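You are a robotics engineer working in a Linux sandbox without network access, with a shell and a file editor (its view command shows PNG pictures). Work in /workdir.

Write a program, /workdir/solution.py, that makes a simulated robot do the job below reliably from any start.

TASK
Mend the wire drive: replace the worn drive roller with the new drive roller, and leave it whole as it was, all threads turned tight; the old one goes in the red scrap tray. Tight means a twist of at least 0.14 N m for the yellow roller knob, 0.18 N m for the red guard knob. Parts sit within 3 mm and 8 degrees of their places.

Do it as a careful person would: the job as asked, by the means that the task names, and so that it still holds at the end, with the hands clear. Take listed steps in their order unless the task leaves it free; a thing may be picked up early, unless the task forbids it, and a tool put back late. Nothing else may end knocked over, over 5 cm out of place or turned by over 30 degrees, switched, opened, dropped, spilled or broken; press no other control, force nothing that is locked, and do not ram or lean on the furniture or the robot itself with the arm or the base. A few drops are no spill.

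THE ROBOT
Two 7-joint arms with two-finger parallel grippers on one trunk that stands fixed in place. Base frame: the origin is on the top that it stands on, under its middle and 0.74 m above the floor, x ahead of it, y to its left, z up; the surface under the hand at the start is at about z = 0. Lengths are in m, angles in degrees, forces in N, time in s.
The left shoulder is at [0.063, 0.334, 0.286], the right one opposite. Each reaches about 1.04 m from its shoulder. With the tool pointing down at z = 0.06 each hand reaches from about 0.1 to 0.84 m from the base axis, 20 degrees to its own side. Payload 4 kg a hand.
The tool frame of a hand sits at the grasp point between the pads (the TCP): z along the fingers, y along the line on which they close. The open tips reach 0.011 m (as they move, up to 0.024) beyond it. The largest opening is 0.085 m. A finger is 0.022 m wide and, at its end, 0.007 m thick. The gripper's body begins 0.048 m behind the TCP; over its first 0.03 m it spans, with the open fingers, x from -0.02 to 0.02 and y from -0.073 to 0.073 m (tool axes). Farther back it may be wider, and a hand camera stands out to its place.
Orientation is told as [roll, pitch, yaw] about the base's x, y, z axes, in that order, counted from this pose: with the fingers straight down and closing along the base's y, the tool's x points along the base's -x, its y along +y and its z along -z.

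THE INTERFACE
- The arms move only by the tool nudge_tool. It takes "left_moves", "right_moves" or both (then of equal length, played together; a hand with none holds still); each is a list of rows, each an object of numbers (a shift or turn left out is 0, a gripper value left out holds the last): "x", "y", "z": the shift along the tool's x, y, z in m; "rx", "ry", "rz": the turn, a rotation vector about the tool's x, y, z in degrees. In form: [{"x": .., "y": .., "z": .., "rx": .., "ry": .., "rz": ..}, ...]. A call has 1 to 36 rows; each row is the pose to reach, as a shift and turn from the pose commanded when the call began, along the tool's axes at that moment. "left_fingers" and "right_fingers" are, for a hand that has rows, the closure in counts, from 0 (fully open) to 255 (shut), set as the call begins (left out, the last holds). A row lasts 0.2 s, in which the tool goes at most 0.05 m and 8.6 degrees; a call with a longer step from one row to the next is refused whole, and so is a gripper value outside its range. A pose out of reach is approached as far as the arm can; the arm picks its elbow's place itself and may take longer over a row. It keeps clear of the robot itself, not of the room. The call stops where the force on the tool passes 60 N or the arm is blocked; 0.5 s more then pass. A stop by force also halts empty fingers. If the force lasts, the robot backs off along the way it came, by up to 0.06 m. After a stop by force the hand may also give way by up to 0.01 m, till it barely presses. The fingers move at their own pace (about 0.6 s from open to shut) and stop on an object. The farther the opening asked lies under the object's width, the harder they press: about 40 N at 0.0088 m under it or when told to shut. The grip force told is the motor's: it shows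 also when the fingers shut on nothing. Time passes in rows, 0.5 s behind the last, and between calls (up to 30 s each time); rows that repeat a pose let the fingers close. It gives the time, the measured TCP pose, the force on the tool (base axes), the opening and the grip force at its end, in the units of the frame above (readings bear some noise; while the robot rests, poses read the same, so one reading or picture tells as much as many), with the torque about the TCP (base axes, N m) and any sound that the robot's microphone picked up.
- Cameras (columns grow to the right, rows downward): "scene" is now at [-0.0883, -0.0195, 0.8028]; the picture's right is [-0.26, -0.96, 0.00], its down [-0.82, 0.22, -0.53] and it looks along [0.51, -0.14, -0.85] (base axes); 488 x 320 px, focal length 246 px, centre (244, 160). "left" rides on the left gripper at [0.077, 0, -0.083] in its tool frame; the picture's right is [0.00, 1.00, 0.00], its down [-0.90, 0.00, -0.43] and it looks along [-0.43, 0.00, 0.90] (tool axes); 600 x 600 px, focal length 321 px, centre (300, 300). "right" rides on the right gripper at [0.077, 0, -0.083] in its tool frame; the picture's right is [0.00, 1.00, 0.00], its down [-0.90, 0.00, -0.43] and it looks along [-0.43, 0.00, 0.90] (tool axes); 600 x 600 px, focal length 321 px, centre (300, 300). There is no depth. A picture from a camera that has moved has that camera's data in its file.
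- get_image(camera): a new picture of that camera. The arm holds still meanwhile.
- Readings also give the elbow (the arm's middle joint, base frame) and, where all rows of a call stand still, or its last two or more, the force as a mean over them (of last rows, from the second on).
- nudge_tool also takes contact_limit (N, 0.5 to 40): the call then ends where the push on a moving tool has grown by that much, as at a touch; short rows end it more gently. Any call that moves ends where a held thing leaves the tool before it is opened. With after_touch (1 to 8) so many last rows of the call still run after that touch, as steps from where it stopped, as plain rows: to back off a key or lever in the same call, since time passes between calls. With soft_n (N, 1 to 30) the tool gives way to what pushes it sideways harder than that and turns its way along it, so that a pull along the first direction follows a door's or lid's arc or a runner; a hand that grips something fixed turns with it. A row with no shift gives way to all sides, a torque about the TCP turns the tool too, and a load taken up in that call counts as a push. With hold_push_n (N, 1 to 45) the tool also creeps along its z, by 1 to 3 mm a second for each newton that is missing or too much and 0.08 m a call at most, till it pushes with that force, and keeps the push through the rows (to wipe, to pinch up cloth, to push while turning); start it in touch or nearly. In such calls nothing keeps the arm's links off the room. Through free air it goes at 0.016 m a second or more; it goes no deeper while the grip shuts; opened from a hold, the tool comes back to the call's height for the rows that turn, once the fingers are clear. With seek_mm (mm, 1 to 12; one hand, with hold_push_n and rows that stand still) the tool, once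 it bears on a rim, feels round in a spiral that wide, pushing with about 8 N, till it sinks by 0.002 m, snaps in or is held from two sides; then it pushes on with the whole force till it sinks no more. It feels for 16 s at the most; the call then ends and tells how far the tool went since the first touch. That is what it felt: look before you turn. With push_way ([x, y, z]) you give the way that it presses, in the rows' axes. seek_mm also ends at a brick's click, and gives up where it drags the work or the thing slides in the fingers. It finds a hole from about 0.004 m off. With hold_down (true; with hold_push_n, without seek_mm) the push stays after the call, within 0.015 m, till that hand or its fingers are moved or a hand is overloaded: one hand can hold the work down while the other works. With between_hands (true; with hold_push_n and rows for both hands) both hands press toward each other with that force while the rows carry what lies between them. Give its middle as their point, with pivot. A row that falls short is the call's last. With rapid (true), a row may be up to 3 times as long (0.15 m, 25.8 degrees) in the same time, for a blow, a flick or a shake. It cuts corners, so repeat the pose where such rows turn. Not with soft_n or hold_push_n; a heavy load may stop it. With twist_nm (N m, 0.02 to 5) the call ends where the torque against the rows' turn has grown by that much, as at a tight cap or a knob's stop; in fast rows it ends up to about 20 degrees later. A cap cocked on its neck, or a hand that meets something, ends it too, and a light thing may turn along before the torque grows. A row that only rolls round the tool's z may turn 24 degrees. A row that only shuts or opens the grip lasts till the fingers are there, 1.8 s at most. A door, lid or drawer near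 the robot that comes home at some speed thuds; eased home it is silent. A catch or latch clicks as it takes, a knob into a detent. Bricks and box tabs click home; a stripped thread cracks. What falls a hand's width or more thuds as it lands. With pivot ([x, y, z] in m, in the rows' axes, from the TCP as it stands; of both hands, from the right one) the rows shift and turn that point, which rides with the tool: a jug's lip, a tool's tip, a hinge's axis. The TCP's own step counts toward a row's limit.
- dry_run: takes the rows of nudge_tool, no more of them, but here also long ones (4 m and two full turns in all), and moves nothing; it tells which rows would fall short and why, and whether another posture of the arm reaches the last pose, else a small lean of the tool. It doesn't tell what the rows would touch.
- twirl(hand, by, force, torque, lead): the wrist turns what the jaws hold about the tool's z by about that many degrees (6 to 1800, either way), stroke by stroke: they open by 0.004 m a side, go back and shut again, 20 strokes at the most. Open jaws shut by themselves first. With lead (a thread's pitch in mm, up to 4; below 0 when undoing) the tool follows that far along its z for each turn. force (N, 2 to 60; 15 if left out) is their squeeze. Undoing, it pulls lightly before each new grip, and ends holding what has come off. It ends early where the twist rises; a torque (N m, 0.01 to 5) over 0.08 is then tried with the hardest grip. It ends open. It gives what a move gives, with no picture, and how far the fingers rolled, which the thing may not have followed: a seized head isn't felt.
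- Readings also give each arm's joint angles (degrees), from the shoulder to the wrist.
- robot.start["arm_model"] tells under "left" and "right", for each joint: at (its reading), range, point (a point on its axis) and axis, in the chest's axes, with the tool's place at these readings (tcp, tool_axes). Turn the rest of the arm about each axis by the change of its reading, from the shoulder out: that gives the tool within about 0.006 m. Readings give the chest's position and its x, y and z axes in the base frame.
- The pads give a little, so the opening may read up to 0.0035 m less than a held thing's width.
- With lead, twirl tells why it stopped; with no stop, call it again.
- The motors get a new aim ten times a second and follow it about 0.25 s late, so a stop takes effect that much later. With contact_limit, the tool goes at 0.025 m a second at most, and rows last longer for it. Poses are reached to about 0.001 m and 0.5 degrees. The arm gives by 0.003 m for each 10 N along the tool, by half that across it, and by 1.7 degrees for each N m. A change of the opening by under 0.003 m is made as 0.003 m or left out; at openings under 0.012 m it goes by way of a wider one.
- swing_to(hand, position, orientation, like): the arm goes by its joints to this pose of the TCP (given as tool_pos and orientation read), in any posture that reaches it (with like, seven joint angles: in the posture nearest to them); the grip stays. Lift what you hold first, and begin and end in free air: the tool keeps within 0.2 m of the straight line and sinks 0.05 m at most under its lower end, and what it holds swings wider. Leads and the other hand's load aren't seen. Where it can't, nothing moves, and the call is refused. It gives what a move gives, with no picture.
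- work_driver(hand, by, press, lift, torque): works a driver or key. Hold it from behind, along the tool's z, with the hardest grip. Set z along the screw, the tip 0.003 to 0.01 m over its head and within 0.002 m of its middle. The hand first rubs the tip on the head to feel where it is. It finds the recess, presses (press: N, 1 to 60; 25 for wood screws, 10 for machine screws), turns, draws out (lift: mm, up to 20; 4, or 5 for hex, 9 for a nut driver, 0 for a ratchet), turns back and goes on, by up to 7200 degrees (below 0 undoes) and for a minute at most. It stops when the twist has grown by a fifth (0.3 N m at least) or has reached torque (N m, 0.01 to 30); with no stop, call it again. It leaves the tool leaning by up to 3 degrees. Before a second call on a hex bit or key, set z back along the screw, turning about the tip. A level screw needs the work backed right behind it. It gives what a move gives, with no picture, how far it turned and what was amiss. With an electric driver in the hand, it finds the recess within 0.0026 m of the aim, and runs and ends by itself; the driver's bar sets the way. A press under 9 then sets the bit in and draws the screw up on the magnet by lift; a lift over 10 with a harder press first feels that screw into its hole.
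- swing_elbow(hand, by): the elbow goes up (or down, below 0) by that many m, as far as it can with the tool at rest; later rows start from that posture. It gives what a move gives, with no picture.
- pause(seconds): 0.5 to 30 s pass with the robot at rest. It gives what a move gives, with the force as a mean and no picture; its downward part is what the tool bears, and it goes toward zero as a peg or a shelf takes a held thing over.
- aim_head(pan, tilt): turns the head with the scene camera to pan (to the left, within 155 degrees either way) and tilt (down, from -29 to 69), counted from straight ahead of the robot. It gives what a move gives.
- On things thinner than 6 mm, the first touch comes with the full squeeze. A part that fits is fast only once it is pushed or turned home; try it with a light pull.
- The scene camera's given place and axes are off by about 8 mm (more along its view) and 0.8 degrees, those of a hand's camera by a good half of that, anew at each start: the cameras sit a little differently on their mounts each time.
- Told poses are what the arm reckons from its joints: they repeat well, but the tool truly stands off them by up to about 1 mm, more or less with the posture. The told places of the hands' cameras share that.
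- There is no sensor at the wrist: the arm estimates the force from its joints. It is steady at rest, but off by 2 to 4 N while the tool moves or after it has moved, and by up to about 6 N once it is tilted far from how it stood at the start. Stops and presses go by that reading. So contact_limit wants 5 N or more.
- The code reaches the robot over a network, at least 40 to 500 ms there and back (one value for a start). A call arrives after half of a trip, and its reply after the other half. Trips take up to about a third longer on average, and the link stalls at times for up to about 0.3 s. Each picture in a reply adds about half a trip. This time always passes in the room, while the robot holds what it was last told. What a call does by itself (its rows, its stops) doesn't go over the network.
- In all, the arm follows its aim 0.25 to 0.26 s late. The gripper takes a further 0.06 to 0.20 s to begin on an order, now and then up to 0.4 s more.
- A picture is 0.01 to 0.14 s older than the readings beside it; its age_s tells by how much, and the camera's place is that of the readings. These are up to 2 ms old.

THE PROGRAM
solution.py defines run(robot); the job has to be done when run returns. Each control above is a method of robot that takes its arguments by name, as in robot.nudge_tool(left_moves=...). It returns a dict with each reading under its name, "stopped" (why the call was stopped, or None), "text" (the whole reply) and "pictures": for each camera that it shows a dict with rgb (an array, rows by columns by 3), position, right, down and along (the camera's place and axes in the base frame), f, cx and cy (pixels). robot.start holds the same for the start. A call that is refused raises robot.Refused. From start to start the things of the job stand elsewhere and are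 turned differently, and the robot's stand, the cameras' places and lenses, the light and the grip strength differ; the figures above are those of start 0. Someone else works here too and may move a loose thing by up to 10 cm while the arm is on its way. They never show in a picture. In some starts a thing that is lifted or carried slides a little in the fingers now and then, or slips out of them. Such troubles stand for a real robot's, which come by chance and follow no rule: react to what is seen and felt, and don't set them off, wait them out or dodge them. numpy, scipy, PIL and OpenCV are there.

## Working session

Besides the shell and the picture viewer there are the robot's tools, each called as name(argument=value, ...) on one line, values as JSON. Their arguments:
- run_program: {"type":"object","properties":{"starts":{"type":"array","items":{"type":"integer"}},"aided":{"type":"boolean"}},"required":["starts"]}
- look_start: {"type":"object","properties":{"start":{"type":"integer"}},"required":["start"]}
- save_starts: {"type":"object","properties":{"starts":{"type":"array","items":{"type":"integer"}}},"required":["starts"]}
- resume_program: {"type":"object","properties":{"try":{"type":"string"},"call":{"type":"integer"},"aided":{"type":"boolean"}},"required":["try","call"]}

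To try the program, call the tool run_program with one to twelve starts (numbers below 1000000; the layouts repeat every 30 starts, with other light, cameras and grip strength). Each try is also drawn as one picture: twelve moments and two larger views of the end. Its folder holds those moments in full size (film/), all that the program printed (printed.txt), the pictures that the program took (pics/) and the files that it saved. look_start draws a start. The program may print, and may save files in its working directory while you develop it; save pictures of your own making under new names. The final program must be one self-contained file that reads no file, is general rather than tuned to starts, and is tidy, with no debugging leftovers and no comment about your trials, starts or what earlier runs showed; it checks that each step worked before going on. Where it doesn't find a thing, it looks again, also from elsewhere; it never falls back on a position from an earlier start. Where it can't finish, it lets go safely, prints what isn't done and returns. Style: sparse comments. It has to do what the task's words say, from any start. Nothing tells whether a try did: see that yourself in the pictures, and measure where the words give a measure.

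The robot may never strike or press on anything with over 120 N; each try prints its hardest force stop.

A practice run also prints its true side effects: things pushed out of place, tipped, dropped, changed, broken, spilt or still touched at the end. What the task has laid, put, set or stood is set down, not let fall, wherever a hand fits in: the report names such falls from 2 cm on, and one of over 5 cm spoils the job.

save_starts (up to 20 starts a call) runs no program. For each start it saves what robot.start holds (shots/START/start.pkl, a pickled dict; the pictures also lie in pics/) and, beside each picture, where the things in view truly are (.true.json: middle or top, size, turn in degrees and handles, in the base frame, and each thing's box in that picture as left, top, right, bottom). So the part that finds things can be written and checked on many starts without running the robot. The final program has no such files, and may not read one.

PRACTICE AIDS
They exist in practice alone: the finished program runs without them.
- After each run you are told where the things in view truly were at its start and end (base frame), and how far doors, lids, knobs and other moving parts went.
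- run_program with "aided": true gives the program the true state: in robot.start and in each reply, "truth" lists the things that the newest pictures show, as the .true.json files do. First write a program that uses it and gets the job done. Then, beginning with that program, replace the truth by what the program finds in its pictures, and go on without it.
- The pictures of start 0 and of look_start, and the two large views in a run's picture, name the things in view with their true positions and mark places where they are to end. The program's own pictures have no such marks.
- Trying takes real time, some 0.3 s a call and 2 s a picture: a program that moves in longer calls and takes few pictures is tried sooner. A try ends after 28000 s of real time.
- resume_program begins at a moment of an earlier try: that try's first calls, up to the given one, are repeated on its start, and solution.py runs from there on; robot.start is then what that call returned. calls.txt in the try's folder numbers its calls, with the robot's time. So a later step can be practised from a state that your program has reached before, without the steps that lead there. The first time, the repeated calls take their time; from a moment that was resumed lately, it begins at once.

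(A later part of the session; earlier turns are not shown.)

```bash
cd /workdir && ls && cat build.py && wc -l src/* && cat src/10_vision.py
```

```text
build.py
cal0.pkl
dev.py
holds.py
kin.py
layouts.txt
lg.sh
lib0.py
lib1.py
mont.py
mounts.pkl
mounts2.pkl
pics
runs
shots
solution.py
src
src_v015
start0
t1.py
t10.py
t11.py
t12.py
t13.py
t14.py
t15.py
t16.py
t2.py
t3.py
t4.py
t5.py
t6.py
t7.py
t8.py
t9.py
troubles.py
v0.py
view
x_stress.py
import glob, sys
final = 'final' in sys.argv
out = ''
for f in sorted(glob.glob('/workdir/src/*.py')):
    if final and 'debug' in f: continue
    for l in open(f):
        if final and l.rstrip().endswith('#D'): continue
        out += l
for extra in sys.argv[1:]:
    if extra.endswith('.py'): out += '\n\n' + open(extra).read()
open('/workdir/solution.py', 'w').write(out)
compile(out, 'solution.py', 'exec'); print(len(out.split('\n')), 'lines')
  449 src/10_vision.py
  109 src/20_arm.py
  492 src/30_job.py
   33 src/90_debug.py
 1083 total
import cv2
import numpy as np
from scipy.ndimage import distance_transform_edt, gaussian_filter1d, maximum_filter
from scipy.spatial.transform import Rotation

UP = np.array([0.0, 0.0, 1.0])
DOWN = np.diag([-1.0, 1.0, -1.0])
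MM, DEG = 0.001, np.pi / 180


def turn(vector):
    return Rotation.from_rotvec(vector).as_matrix()


def about_z(degrees):
    return turn(UP * degrees * DEG)


def wrap(angle, period=360.0):
    return (angle + period / 2) % period - period / 2


def unit(vectors):
    return vectors / np.maximum(np.linalg.norm(vectors, axis=-1, keepdims=True), 1e-12)


def apart(a, b):
    return np.linalg.norm((np.asarray(a) - b)[..., :2], axis=-1)


class Pose:
    def __init__(self, p, R=None):
        self.p = np.array(p, float)
        self.R = np.eye(3) if R is None else R

    def __matmul__(self, other):
        return Pose(self.apply(other.p), self.R @ other.R)

    def apply(self, points):
        return np.asarray(points) @ self.R.T + self.p

    def inverse(self):
        return Pose(-self.R.T @ self.p, self.R.T)

    def shifted(self, by):
        return Pose(self.p + by, self.R)

    def at_height(self, z):
        return Pose([self.p[0], self.p[1], z], self.R)

    def varied(self, by, axes=np.eye(3)):
        return Pose(self.p + axes @ by[:3], turn(axes @ by[3:]) @ self.R)

    @property
    def yaw(self):
        return np.arctan2(self.R[1, 0] - self.R[0, 1], self.R[0, 0] + self.R[1, 1]) / DEG

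    @property
    def tilt(self):
        return np.arccos(np.clip(self.R[2, 2], -1, 1)) / DEG


class Camera:
    """What has been learnt about the hand camera: the error of its mount and its colour cast."""

    def __init__(self, picture):
        self.mount = np.zeros(6)
        self.gain = 170 / np.median(picture["rgb"][:200].reshape(-1, 3), axis=0).astype(np.float32)


class View:
    """One picture of the hand camera."""
    FINGER_ROW = 335

    def __init__(self, picture, camera):
        self.rgb, self.tool = picture["rgb"] * camera.gain, None
        self.f = picture["f"]
        self.centre = np.array([picture["cx"], picture["cy"]]) - 0.5
        axes = np.array([picture["right"], picture["down"], picture["along"]]).T
        self.told = Pose(picture["position"], Rotation.from_matrix(axes).as_matrix())
        self.correct(camera.mount)

    def correct(self, mount):
        self.eye = self.told.varied(mount, self.told.R)

    def project(self, points):
        q = (points - self.eye.p) @ self.eye.R
        return self.f * q[..., :2] / np.maximum(q[..., 2:], 1e-3) + self.centre

    def on_level(self, pixel, z):
        ray = self.eye.R @ np.append((np.asarray(pixel) - self.centre) / self.f, 1.0)
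        return self.eye.p + ray * (z - self.eye.p[2]) / min(ray[2], -1e-3)

    def scale(self, point):
        return self.f / max((point - self.eye.p) @ self.eye.R[:, 2], 1e-3)

    def inside(self, pixels):
        return ((pixels > 3) & (pixels < np.array(self.rgb.shape[1::-1]) - 4)).all(-1)

    def sample(self, pixels):
        pixels = np.clip(pixels, -1e4, 1e4).astype(np.float32)
        return cv2.remap(self.rgb, pixels[..., 0], pixels[..., 1], cv2.INTER_LINEAR,
                         borderMode=cv2.BORDER_REPLICATE)

    def plan(self, points):
        """The colours at a grid of points, and where they are in view and clear of the fingers."""
        pixels = self.project(points)
        return self.sample(pixels), self.inside(pixels) & (pixels[..., 1] < self.FINGER_ROW)


def grid(middle, half, pitch, z):
    steps = np.arange(-round(half / pitch), round(half / pitch) + 1) * pitch
    return np.stack(np.meshgrid(middle[0] + steps, middle[1] + steps, [z], indexing="ij"), -1)[:, :, 0]


def correlate(image, stencil):
    stencil = (stencil / stencil.sum()).astype(np.float32)
    return cv2.filter2D(image.astype(np.float32), -1, stencil, borderType=cv2.BORDER_CONSTANT)


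def peaks(score, least, count):
    found = np.argwhere((score == maximum_filter(score, 15)) & (score > least))
    return sorted(map(tuple, found), key=lambda at: -score[at])[:count]


def circle(count):
    angles = (np.arange(count) + 0.5) * 2 * np.pi / count
    return np.stack([np.cos(angles), np.sin(angles), 0 * angles], -1)


def image_normals(view, pose, points, tangents, outwards):
    at = view.project(pose.apply(points))
    along = view.project(pose.apply(points + 1e-4 * tangents)) - at
    normals = unit(along[:, ::-1] * [-1, 1])
    out = view.project(pose.apply(points + 1e-4 * outwards)) - at
    return normals * np.where((normals * out).sum(1) < 0, -1, 1)[:, None]


def silhouette(view, pose, rings, spokes):
    """The outline of a round body that is given by rings of radius and height."""
    points = np.array([spokes * radius + UP * z for radius, z in rings])
    normals = image_normals(view, pose, points[0], np.cross(UP, spokes), spokes)
    outermost = (view.project(pose.apply(points)) * normals).sum(-1).argmax(0)
    return points[outermost, np.arange(len(spokes))], normals


def redness(c):
    return c[..., 0] - np.maximum(c[..., 1], c[..., 2]) - 1.5 * np.maximum(c[..., 1] - c[..., 2], 0)


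def yellowness(c):
    return np.minimum(c[..., 0], c[..., 1]) - c[..., 2] - np.maximum(0.7 * c[..., 0] - c[..., 1], 0)


def orangeness(c):
    return np.minimum(c[..., 0] - c[..., 1], 2 * (c[..., 1] - c[..., 2]))


def share(channel, colours):
    return channel(colours) / (colours.max(-1) + 20)


class Shape:
    """A part's outline. Its origin is the middle of its underside."""
    channel = tint = None  # the colour that marks its edges; the colour that it is found by
    roughness = 0.15 * MM
    trust = 1.0

    def edges(self, view, pose, reach):
        """The outline's points, with the nearest edge in the picture within reach of each."""
        points, normals = self.outline(view, pose)
        pixels = view.project(pose.apply(points))
        reach = max(reach * view.scale(pose.p), 1.5)
        steps = np.arange(-reach - 2, reach + 2.01, 0.25)
        colours = view.sample(pixels[:, None] + normals[:, None] * steps[None, :, None])
        if self.channel:
            strength = self.channel(colours) * 250 / (colours.max(-1) + 100)
            slope = -4 * gaussian_filter1d(strength, 3, axis=1, order=1)
        else:
            slope = 2.3 * np.linalg.norm(gaussian_filter1d(colours, 3, axis=1, order=1), axis=-1)
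        slope, steps = slope[:, 7:-7], steps[7:-7]
        inner = slope[:, 1:-1]
        crest = (inner >= slope[:, :-2]) & (inner >= slope[:, 2:]) & (inner > 3)
        rank = crest * np.sqrt(np.abs(inner)) * (1 - 0.4 * (steps[1:-1] / reach) ** 2)
        row, k = np.arange(len(points)), rank.argmax(1) + 1
        a, b, c = slope[row, k - 1], slope[row, k], slope[row, k + 1]
        offsets = steps[k] + 0.25 * np.clip(0.5 * (a - c) / np.minimum(a - 2 * b + c, -1e-6), -1, 1)
        found = (rank.max(1) > 0) & view.inside(pixels)
        weights = found / np.hypot(0.4, self.roughness * view.scale(pose.p))
        return points, normals * weights[:, None], pixels + normals * offsets[:, None]

    def fit(self, views, pose, slack, reach=3 * MM, axes=np.eye(3)):
        """The pose that suits the views, within the slack of each shift and turn."""
        change = np.zeros(6)
        for within in (reach, reach / 2, 1 * MM, 0.8 * MM):
            edges = [self.edges(view, pose.varied(change, axes), within) for view in views]
            change = solve(lambda x: np.concatenate([self.trust * misses(view, pose.varied(x, axes), found)
                                                     for view, found in zip(views, edges)]), change, slack)
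        return pose.varied(change, axes)

    def settle(self, views, pose, *limits):
        """A fit from a rough pose."""
        return self.fit(views, pose, *limits)

    def match(self, view, pose):
        """How much of the outline, from 0 to 1, the picture shows at this pose."""
        edges = self.edges(view, pose, 1.5 * MM)
        return np.mean(edges[1].any(1) / (1 + (misses(view, pose, edges) / 2) ** 4))


def misses(view, pose, edges):
    points, normals, targets = edges
    return ((view.project(pose.apply(points)) - targets) * normals).sum(1)


def solve(residuals, x, slack):
    """Robust least squares that keeps each unknown near zero by its slack."""
    slack = np.maximum(slack, 1e-7)
    for _ in range(3):
        r = residuals(x)
        J = np.stack([(residuals(x + step) - r) / 0.01 for step in 0.01 * np.diag(slack)], 1)
        weights = 0.25 / (1 + (r / 1.5) ** 2)
        x = x - slack * np.linalg.solve(J.T @ (weights[:, None] * J) + np.eye(len(x)),
                                        J.T @ (weights * r) + x / slack)
    return x


class Knob(Shape):
    RINGS = [(0.0131, 0.015), (0.0131, 0.005), (0.0126, 0.0168)]
    SPOKES = circle(84)
    BODY = np.vstack([circle(10) * 0.012 + UP * z for z in (0.006, 0.016)])
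    roughness = 0.35 * MM

    def __init__(self, channel):
        self.channel = self.tint = channel

    def outline(self, view, pose):
        return silhouette(view, pose, self.RINGS, self.SPOKES)

    def candidates(self, view, near, radius):
        mask = (share(self.channel, view.rgb) > 0.3).astype(np.uint8)
        mask = cv2.morphologyEx(mask, cv2.MORPH_OPEN, np.ones((5, 5), np.uint8))
        _, _, stats, centres = cv2.connectedComponentsWithStats(mask)
        for area, centre in zip(stats[1:, cv2.CC_STAT_AREA], centres[1:]):
            point = view.on_level(centre, near[2] + 0.011)
            size = area / (np.pi * (0.014 * view.scale(point)) ** 2)
            if 0.4 < size < 2 and apart(point, near) < radius:
                yield Pose(point).at_height(near[2])


class Guard(Shape):
    """The guard's two orange rails, along y."""
    INNER, OUTER, LENGTH, BOTTOM, TOP = 0.0241, 0.0270, 0.0679, 0.0005, 0.008
    BODY = np.array([[x, y, 0.004] for x in (-0.0255, 0.0255) for y in np.linspace(-0.066, 0.066, 12)])
    channel = tint = staticmethod(orangeness)

    def outline(self, view, pose):
        half = np.array([self.OUTER - self.INNER, 2 * self.LENGTH, self.TOP - self.BOTTOM]) / 2
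        eye, axes = pose.inverse().apply(view.eye.p), np.eye(3)
        points, tangents, outwards = [], [], []
        for side in (-1, 1):
            middle = np.array([side * (self.INNER + self.OUTER), 0, self.TOP + self.BOTTOM]) / 2
            for k, count in enumerate((5, 24, 6)):
                i, j = (k + 1) % 3, (k + 2) % 3
                for a, b in ((1, 1), (1, -1), (-1, 1), (-1, -1)):
                    edge = middle + a * half[i] * axes[i] + b * half[j] * axes[j]
                    if (a * (eye - edge)[i] > 0) != (b * (eye - edge)[j] > 0):
                        spread = np.linspace(-1, 1, count) * (0.95 if k == 1 else 0.5) * half[k]
                        points += [edge + s * axes[k] for s in spread]
                        tangents += [axes[k]] * count
                        outwards += [a * axes[i] + b * axes[j]] * count
        points = np.array(points)
        return points, image_normals(view, pose, points, np.array(tangents), np.array(outwards))

    def candidates(self, view, near, radius):
        points = grid(near, radius + 0.08, 2 * MM, near[2] + 0.004)
        colours = view.plan(points)[0]
        orange = np.clip(share(orangeness, colours) * 5, 0, 1) * view.inside(view.project(points))
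        best, yaws = [], np.arange(-90, 90, 3)
        for yaw in yaws:
            x, y, _ = np.moveaxis(np.abs(grid((0, 0), 0.078, 2 * MM, 0) @ about_z(yaw)), -1, 0)
            along = y < self.LENGTH
            best.append(correlate(orange, along & (np.abs(x - 0.0255) < 0.002))
                        - correlate(orange, along & (np.abs(np.abs(x - 0.0255) - 0.009) < 0.002)))
        for at in peaks(np.max(best, 0), 0.3, 2):
            yield Pose(points[at], about_z(yaws[np.array(best)[:, at[0], at[1]].argmax()])).at_height(near[2])


class Roller(Shape):
    """A roller's outline and the square hole in its upper face."""
    HOLE, TOP = 0.00535, 0.012
    RINGS = [(0.0195, TOP), (0.0198, 0.0008)]
    SPOKES = circle(56)
    SIDES = np.repeat([[1.0, 0, 0], [0, 1, 0], [-1, 0, 0], [0, -1, 0]], 10, axis=0)
    SQUARE = SIDES + np.tile(np.linspace(-0.75, 0.75, 10), 4)[:, None] * np.cross(UP, SIDES)
    BODY = np.vstack([circle(12) * 0.019 + UP * z for z in (0.001, 0.011)])
    trust = np.repeat([1, 2], [len(SPOKES), len(SIDES)])

    def __init__(self, worn):
        self.worn, self.tint = worn, orangeness if worn else None

    def outline(self, view, pose):
        rim, normals = silhouette(view, pose, self.RINGS, self.SPOKES)
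        hole = self.SQUARE * self.HOLE + UP * self.TOP
        inward = image_normals(view, pose, hole, np.cross(UP, self.SIDES), self.SIDES)
        return np.vstack([rim, hole]), np.vstack([normals, inward])

    def settle(self, views, pose, *limits):
        pose = self.fit(views, self.squared(views[0], pose), *limits)
        return self.fit(views, self.squared(views[0], pose), *limits)

    def squared(self, view, pose):
        """The pose turned about its axis so that its hole lies as in the picture."""
        def contrast(turned):
            bands = np.array([self.SQUARE * (self.HOLE + d) + UP * self.TOP for d in (-0.8 * MM, 0.8 * MM)])
            within, without = view.sample(view.project(turned.apply(bands)))
            return np.sqrt(np.linalg.norm(within - without, axis=-1)).sum()
        return max((pose @ Pose(0 * UP, about_z(yaw)) for yaw in range(-45, 45, 3)), key=contrast)

    def candidates(self, view, near, radius):
        points = grid(near, radius + 0.02, MM, near[2] + self.TOP)
        colours = view.plan(points)[0]
        seen = view.inside(view.project(points))
        r = apart(grid((0, 0), 0.018, MM, 0), 0 * UP)
        hole, face = r < 0.0045, (r > 0.009) & (r < 0.017)
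        grey = np.log(colours.mean(-1) + 10)
        level = correlate(grey, face)
        spread = np.sqrt(np.maximum(correlate(grey ** 2, face) - level ** 2, 0))
        brown = correlate((colours[..., 0] - colours[..., 2]) / (colours.max(-1) + 20), face)
        suits = (brown > 0.2) if self.worn else (np.abs(brown) < 0.2)
        score = (level - correlate(grey, hole) - 2 * spread) * suits * (correlate(seen, face) > 0.99)
        for at in peaks(score, 0.05, 5):
            yield Pose(points[at]).at_height(near[2])


RED, YELLOW, GUARD = Knob(redness), Knob(yellowness), Guard()
WORN, NEW = Roller(worn=True), Roller(worn=False)
LYING = np.array([5 * MM, 5 * MM, 0, 0, 0, 5 * DEG])


def sightings(shape, view, near, radius):
    """The likely poses of a part that lies at the height of the point near, the best first."""
    poses = [shape.settle([view], pose, LYING) for pose in shape.candidates(view, near, radius)]
    rated = sorted(((shape.match(view, pose), pose) for pose in poses), key=lambda pair: -pair[0])
    return [(match, pose) for match, pose in rated if match > 0.3]


def hunt(shape, views, near):
    """Rough poses, in any attitude, at which a part stays within its colour in all the views."""
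    gaps = [distance_transform_edt(share(shape.tint, view.rgb) < 0.17) / view.scale(near.p) for view in views]
    random, swarms, size = np.random.default_rng(0), 12, 400
    spread = np.array([0.05, 0.05, 0.04, 0.4, 0.4, 0.6])
    x = np.r_[near.p[:2], 0.06, 0, 0, 0] + spread * (random.normal(size=(swarms, 1, 6)) * 0.7
                                                      + random.normal(size=(swarms, size, 6)))
    for scatter in np.geomspace(0.5, 0.008, 30):
        turns = turn(x[..., 3:].reshape(-1, 3)).reshape(swarms, size, 3, 3) @ near.R
        points = shape.BODY @ turns.swapaxes(-1, -2) + x[..., None, :3]
        cost = 3 * np.maximum(-points[..., 2].min(-1), 0)
        for view, gap in zip(views, gaps):
            pixels = np.clip(np.round(view.project(points)).astype(int), 0, np.array(gap.shape[::-1]) - 1)
            cost += np.minimum(gap[pixels[..., 1], pixels[..., 0]], 0.004 + 0.1 * scatter).mean(-1)
        best = np.take_along_axis(x, cost.argsort(1)[:, :size // 10, None], 1)
        x = np.tile(best, (1, 10, 1))
        x[:, size // 10:] += scatter * spread * random.normal(size=(swarms, size - size // 10, 6))
    return [Pose(found[:3], turn(found[3:]) @ near.R) for found in best[:, :10].mean(1)]


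def resting_pose(shape, views, near, guesses=()):
    """The pose of a part near a place, in any attitude, or None."""
    def rating(pose):
        return np.mean(sorted(shape.match(view, pose) for view in views)[-2:])

    guesses = [*guesses, *(hunt(shape, views, near) if shape.tint else [])]
    guesses += [pose for view in views for _, pose in sightings(shape, view, near.at_height(0).p, 0.13)[:2]]
    poses = [shape.settle(views, guess, np.repeat([10 * MM, 15 * DEG], 3), 4 * MM) for guess in guesses]
    log("resting", [(round(rating(p), 2), p.p * 1e3, round(p.yaw), round(p.tilt)) for p in sorted(poses, key=rating)[::-1][:3]])  #D
    return max((pose for pose in poses if rating(pose) > 0.62), key=rating, default=None)


# The drive, in its own frame: z along the roller's shaft, y toward the threaded post.
SEATS = {RED: Pose([0, 0.055, 0.114]), GUARD: Pose([0, 0, 0.102]), YELLOW: Pose([0, 0, 0.088]),
         WORN: Pose([0, 0, 0.076]), NEW: Pose([0, 0, 0.076])}


def find_drive(view):
    """The drive's frame, from a red and a yellow knob that stand as on the guard."""
    def seen(shape, near, radius):
        return [pose for match, pose in sightings(shape, view, near + UP * SEATS[shape].p[2], radius) if match > 0.5]

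    for red in seen(RED, view.eye.p * [1, 1, 0], 0.4):
        for yellow in seen(YELLOW, red.at_height(0).p, 0.07):
            way = red.p - yellow.p
            if abs(apart(red.p, yellow.p) - SEATS[RED].p[1]) < 0.008:
                drive = Pose(yellow.p, about_z(np.arctan2(-way[0], way[1]) / DEG)).at_height(0)
                if any(abs(wrap(guard.yaw - drive.yaw, 180)) < 10 for guard in seen(GUARD, drive.p, 0.02)):
                    return drive
    return None


def calibrate(camera, views, drive):
    """Finds the camera's mount and the drive's frame together, from views of the closed drive."""
    slack = np.array([6 * MM] * 3 + [1 * DEG] * 3 + [10 * MM] * 2 + [5 * DEG] + [0.5 * MM] * 2 + [0.5 * DEG])

    def arranged(x):
        for view in views:
            view.correct(x[:6])
        frame = drive.varied(np.r_[x[6:8], 0, 0, 0, x[8]])
        poses = {shape: frame @ SEATS[shape] for shape in (RED, YELLOW, GUARD)}
        poses[GUARD] = poses[GUARD].varied(np.r_[x[9:11], 0, 0, 0, x[11]])
        return frame, poses

    def blob_misses(x):
        poses = arranged(x)[1]
        return np.concatenate([view.project(poses[shape].p + 0.011 * UP) - pixel for view, shape, pixel in blobs])

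    def edge_misses(x):
        poses = arranged(x)[1]
        return np.concatenate([misses(view, poses[shape], found) for view, shape, found in edges])

    x = np.zeros(len(slack))
    blobs = [(view, shape, view.project(pose.p + 0.011 * UP)) for view in views for shape in (RED, YELLOW)
             for pose in shape.candidates(view, (drive @ SEATS[shape]).p, 0.025)]
    if len(blobs) < len(views):
        return None
    for blur in (10, 3, 1):
        x = solve(lambda x: blob_misses(x) / blur, x, slack)
    for reach in (2.5 * MM, 1.5 * MM, 1 * MM, 0.8 * MM):
        edges = [(view, shape, shape.edges(view, pose, reach))
                 for shape, pose in arranged(x)[1].items() for view in views]
        x = solve(edge_misses, x, slack)
    frame, poses = arranged(x)
    if np.median([shape.match(view, poses[shape]) for view, shape, _ in edges]) < 0.6:
        return None
    camera.mount = x[:6]
    return frame


def find_tray(view):
    """The red tray's place on the table."""
    points = grid(view.eye.p, 0.4, 2 * MM, 0.03)
    colours, seen = view.plan(points)
    red = (share(redness, colours) > 0.25) & seen
    outlines, _ = cv2.findContours(red.astype(np.uint8), cv2.RETR_EXTERNAL, cv2.CHAIN_APPROX_SIMPLE)
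    for outline in outlines:
        (column, row), sides, angle = cv2.minAreaRect(outline)
        short, long = np.sort(sides) * 2 * MM
        if 0.09 < short < 0.13 and 0.11 < long < 0.15 and cv2.contourArea(outline) > 0.75 * np.prod(sides):
            return Pose(points[round(row), round(column)], about_z(-angle)).at_height(0)
    return None
```

```bash
cd /workdir && cat src/20_arm.py && cat src/90_debug.py
```

```text
class Failure(Exception):
    """A step did not work."""


def tool_pose(point, yaw, lean=0.0):
    return Pose(point, about_z(yaw) @ turn([0, lean * DEG, 0]) @ DOWN)


def heading(tool):
    """The tool's yaw, counted within the range of the right wrist."""
    return wrap(Pose(tool.p, tool.R @ DOWN).yaw + 141) - 141


class Arm:
    def __init__(self, robot, side):
        self.robot, self.side = robot, side
        self.lens, self.bias = None, np.zeros(3)
        self.take(robot.start)

    def __getitem__(self, reading):
        return self.reply[f"{self.side}_{reading}"]

    def agree_with(self, views):
        """Finds the camera's told place on the tool, and the steady error of the tool's own readings."""
        terms = np.vstack([np.hstack([view.tool.R, np.eye(3)[:, :2]]) for view in views])
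        x = np.linalg.lstsq(terms, np.concatenate([view.told.p - view.tool.p for view in views]), rcond=None)[0]
        log("agree", x * 1e3)  #D
        turns = Rotation.from_matrix([view.tool.R.T @ view.told.R for view in views])
        self.lens, self.bias = Pose(x[:3], turns.mean().as_matrix()), np.append(x[3:], 0)
        self.pose, self.aim = self.pose.shifted(self.bias), self.aim.shifted(self.bias)

    def take(self, reply, aim=None):
        """Notes a reply. Rows count from the commanded pose, from which friction keeps the tool a little off."""
        self.reply, self.stopped = reply, reply.get("stopped")
        turned = Rotation.from_euler("xyz", self["orientation"], degrees=True).as_matrix()
        self.aim = self.pose = Pose(self["tool_pos"] + self.bias, turned @ DOWN)
        if aim and not self.stopped and np.linalg.norm(aim.p - self.pose.p) < 2.5 * MM:
            off = Rotation.from_matrix(self.pose.R @ aim.R.T).as_rotvec()
            self.aim = aim.varied(0.4 * np.r_[self.pose.p - aim.p, off])
        note_reply(self)  #D

    def path(self, goals, step, swing):
        poses, start = [], self.aim
        wound = self["joint angles"][6] - 135
        wound += wrap(heading(start) - wound)
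        for goal in goals:
            spin = wrap(heading(goal) - wound)
            if abs(spin) > 15:
                spin = heading(goal) - wound
            wound += spin
            rest = Rotation.from_matrix(about_z(-spin) @ goal.R @ start.R.T).as_rotvec()
            count = int(max(np.linalg.norm(goal.p - start.p) / step, (abs(spin) + np.linalg.norm(rest) / DEG) / swing)) + 1
            poses += [Pose(start.p + s * (goal.p - start.p), about_z(s * spin) @ turn(s * rest) @ start.R)
                      for s in np.arange(1, count + 1) / count]
            start = goal
        return poses

    def rows(self, poses):
        rows, last = [], np.zeros(3)
        for pose in poses:
            step = self.aim.inverse() @ pose
            short = Rotation.from_matrix(step.R).as_rotvec(degrees=True)
            last = min(short, short - 360 * unit(short), key=lambda way: np.linalg.norm(way - last))
            rows.append(dict(zip(("x", "y", "z", "rx", "ry", "rz"), np.r_[step.p, last].tolist())))
        return rows

    def play(self, poses, **options):
        options[f"{self.side}_moves"] = self.rows(poses)
        self.take(self.robot.nudge_tool(**options), poses[-1])

    def move(self, *goals, step=0.03, **options):
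        """Goes through the poses; tells whether it got to the last one."""
        poses = self.path(goals, step, 8.0) + [goals[-1]]
        for first in range(0, len(poses), 20):
            stretch = poses[first:first + 20]
            self.play(stretch, **options)
            if self.stopped or np.linalg.norm(self.pose.p - stretch[-1].p) > 4 * MM:
                return False
        return True

    def retire(self):
        """Draws the hand up and back toward the trunk."""
        x, y, _ = self.aim.p
        self.move(Pose([min(x, 0.38), y, 0.4], self.aim.R))

    def reaches(self, *goals):
        try:
            reply = self.robot.dry_run(**{f"{self.side}_moves": self.rows(self.path(goals, 0.1, 25.0))})
        except self.robot.Refused:
            return False
        log("dry", goals[-1].p, heading(goals[-1]), reply["text"][:200])  #D
        return "fall short" not in reply["text"]

    def open(self, width):
        self.play([self.aim], **{f"{self.side}_fingers": int(np.clip(255 * (1 - width / 0.0853), 0, 255))})

    def shut(self):
        self.open(0.0)

    def twirl(self, **options):
        self.take(self.robot.twirl(hand=self.side, **options))
        return self.stopped or ""

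    def swing(self, point):
        """Goes to a point, fingers down, with the elbow up and the wrist unwound."""
        self.take(self.robot.swing_to(hand=self.side, position=list(map(float, point)), orientation=[0, 0, 0],
                                      like=[39, 15, 0, 100, 0, 60, 141]))


_state = {"t": 0, "n": 0, "file": None}


def log(*items):
    def text(x):
        if isinstance(x, np.ndarray):
            return np.array2string(x, precision=4 if np.abs(x).max() < 1 else 2, suppress_small=True)
        if isinstance(x, (float, np.floating)):
            return f"{x:.3f}"
        if isinstance(x, (list, tuple)):
            return "(" + " ".join(map(text, x)) + ")"
        return str(x)
    _state["file"] = _state["file"] or open("log.txt", "w", buffering=1)
    line = f"{_state['t']:7.1f} " + " ".join(map(text, items))
    _state["file"].write(line + "\n")
    if items[0] in ("FAILURE", "sought"):
        print(line[:100])


def note_reply(arm):
    r = arm.reply
    _state["t"] = r["t"]
    extra = [l for l in r["text"].split("\n") if not l.startswith(("t:", "left_", "right_", "chest", "head pan", "left joints", "right joints"))]
    log("   ", arm.side[0], arm["tool_pos"].__repr__(), arm["orientation"].__repr__(), "F", arm["ft_force"].__repr__(), "Tz", arm["ft_torque"][2].__repr__(),
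        "w", arm["width"].__repr__(), "J", [round(a) for a in arm["joint angles"]], " | ".join(extra)[:400])


def note_truth(job, reply):
    _state["n"] += 1
    log("  pic", _state["n"], [f"{t['name'][:3]}:{[round(1e3*c) for c in t['centre']]},{t['yaw']:.0f},{t['tilt']}".replace(" ", "") for t in reply.get("truth", [])
                 if "centre" in t and any(k in t["name"] for k in ("guard", "roller"))])
```

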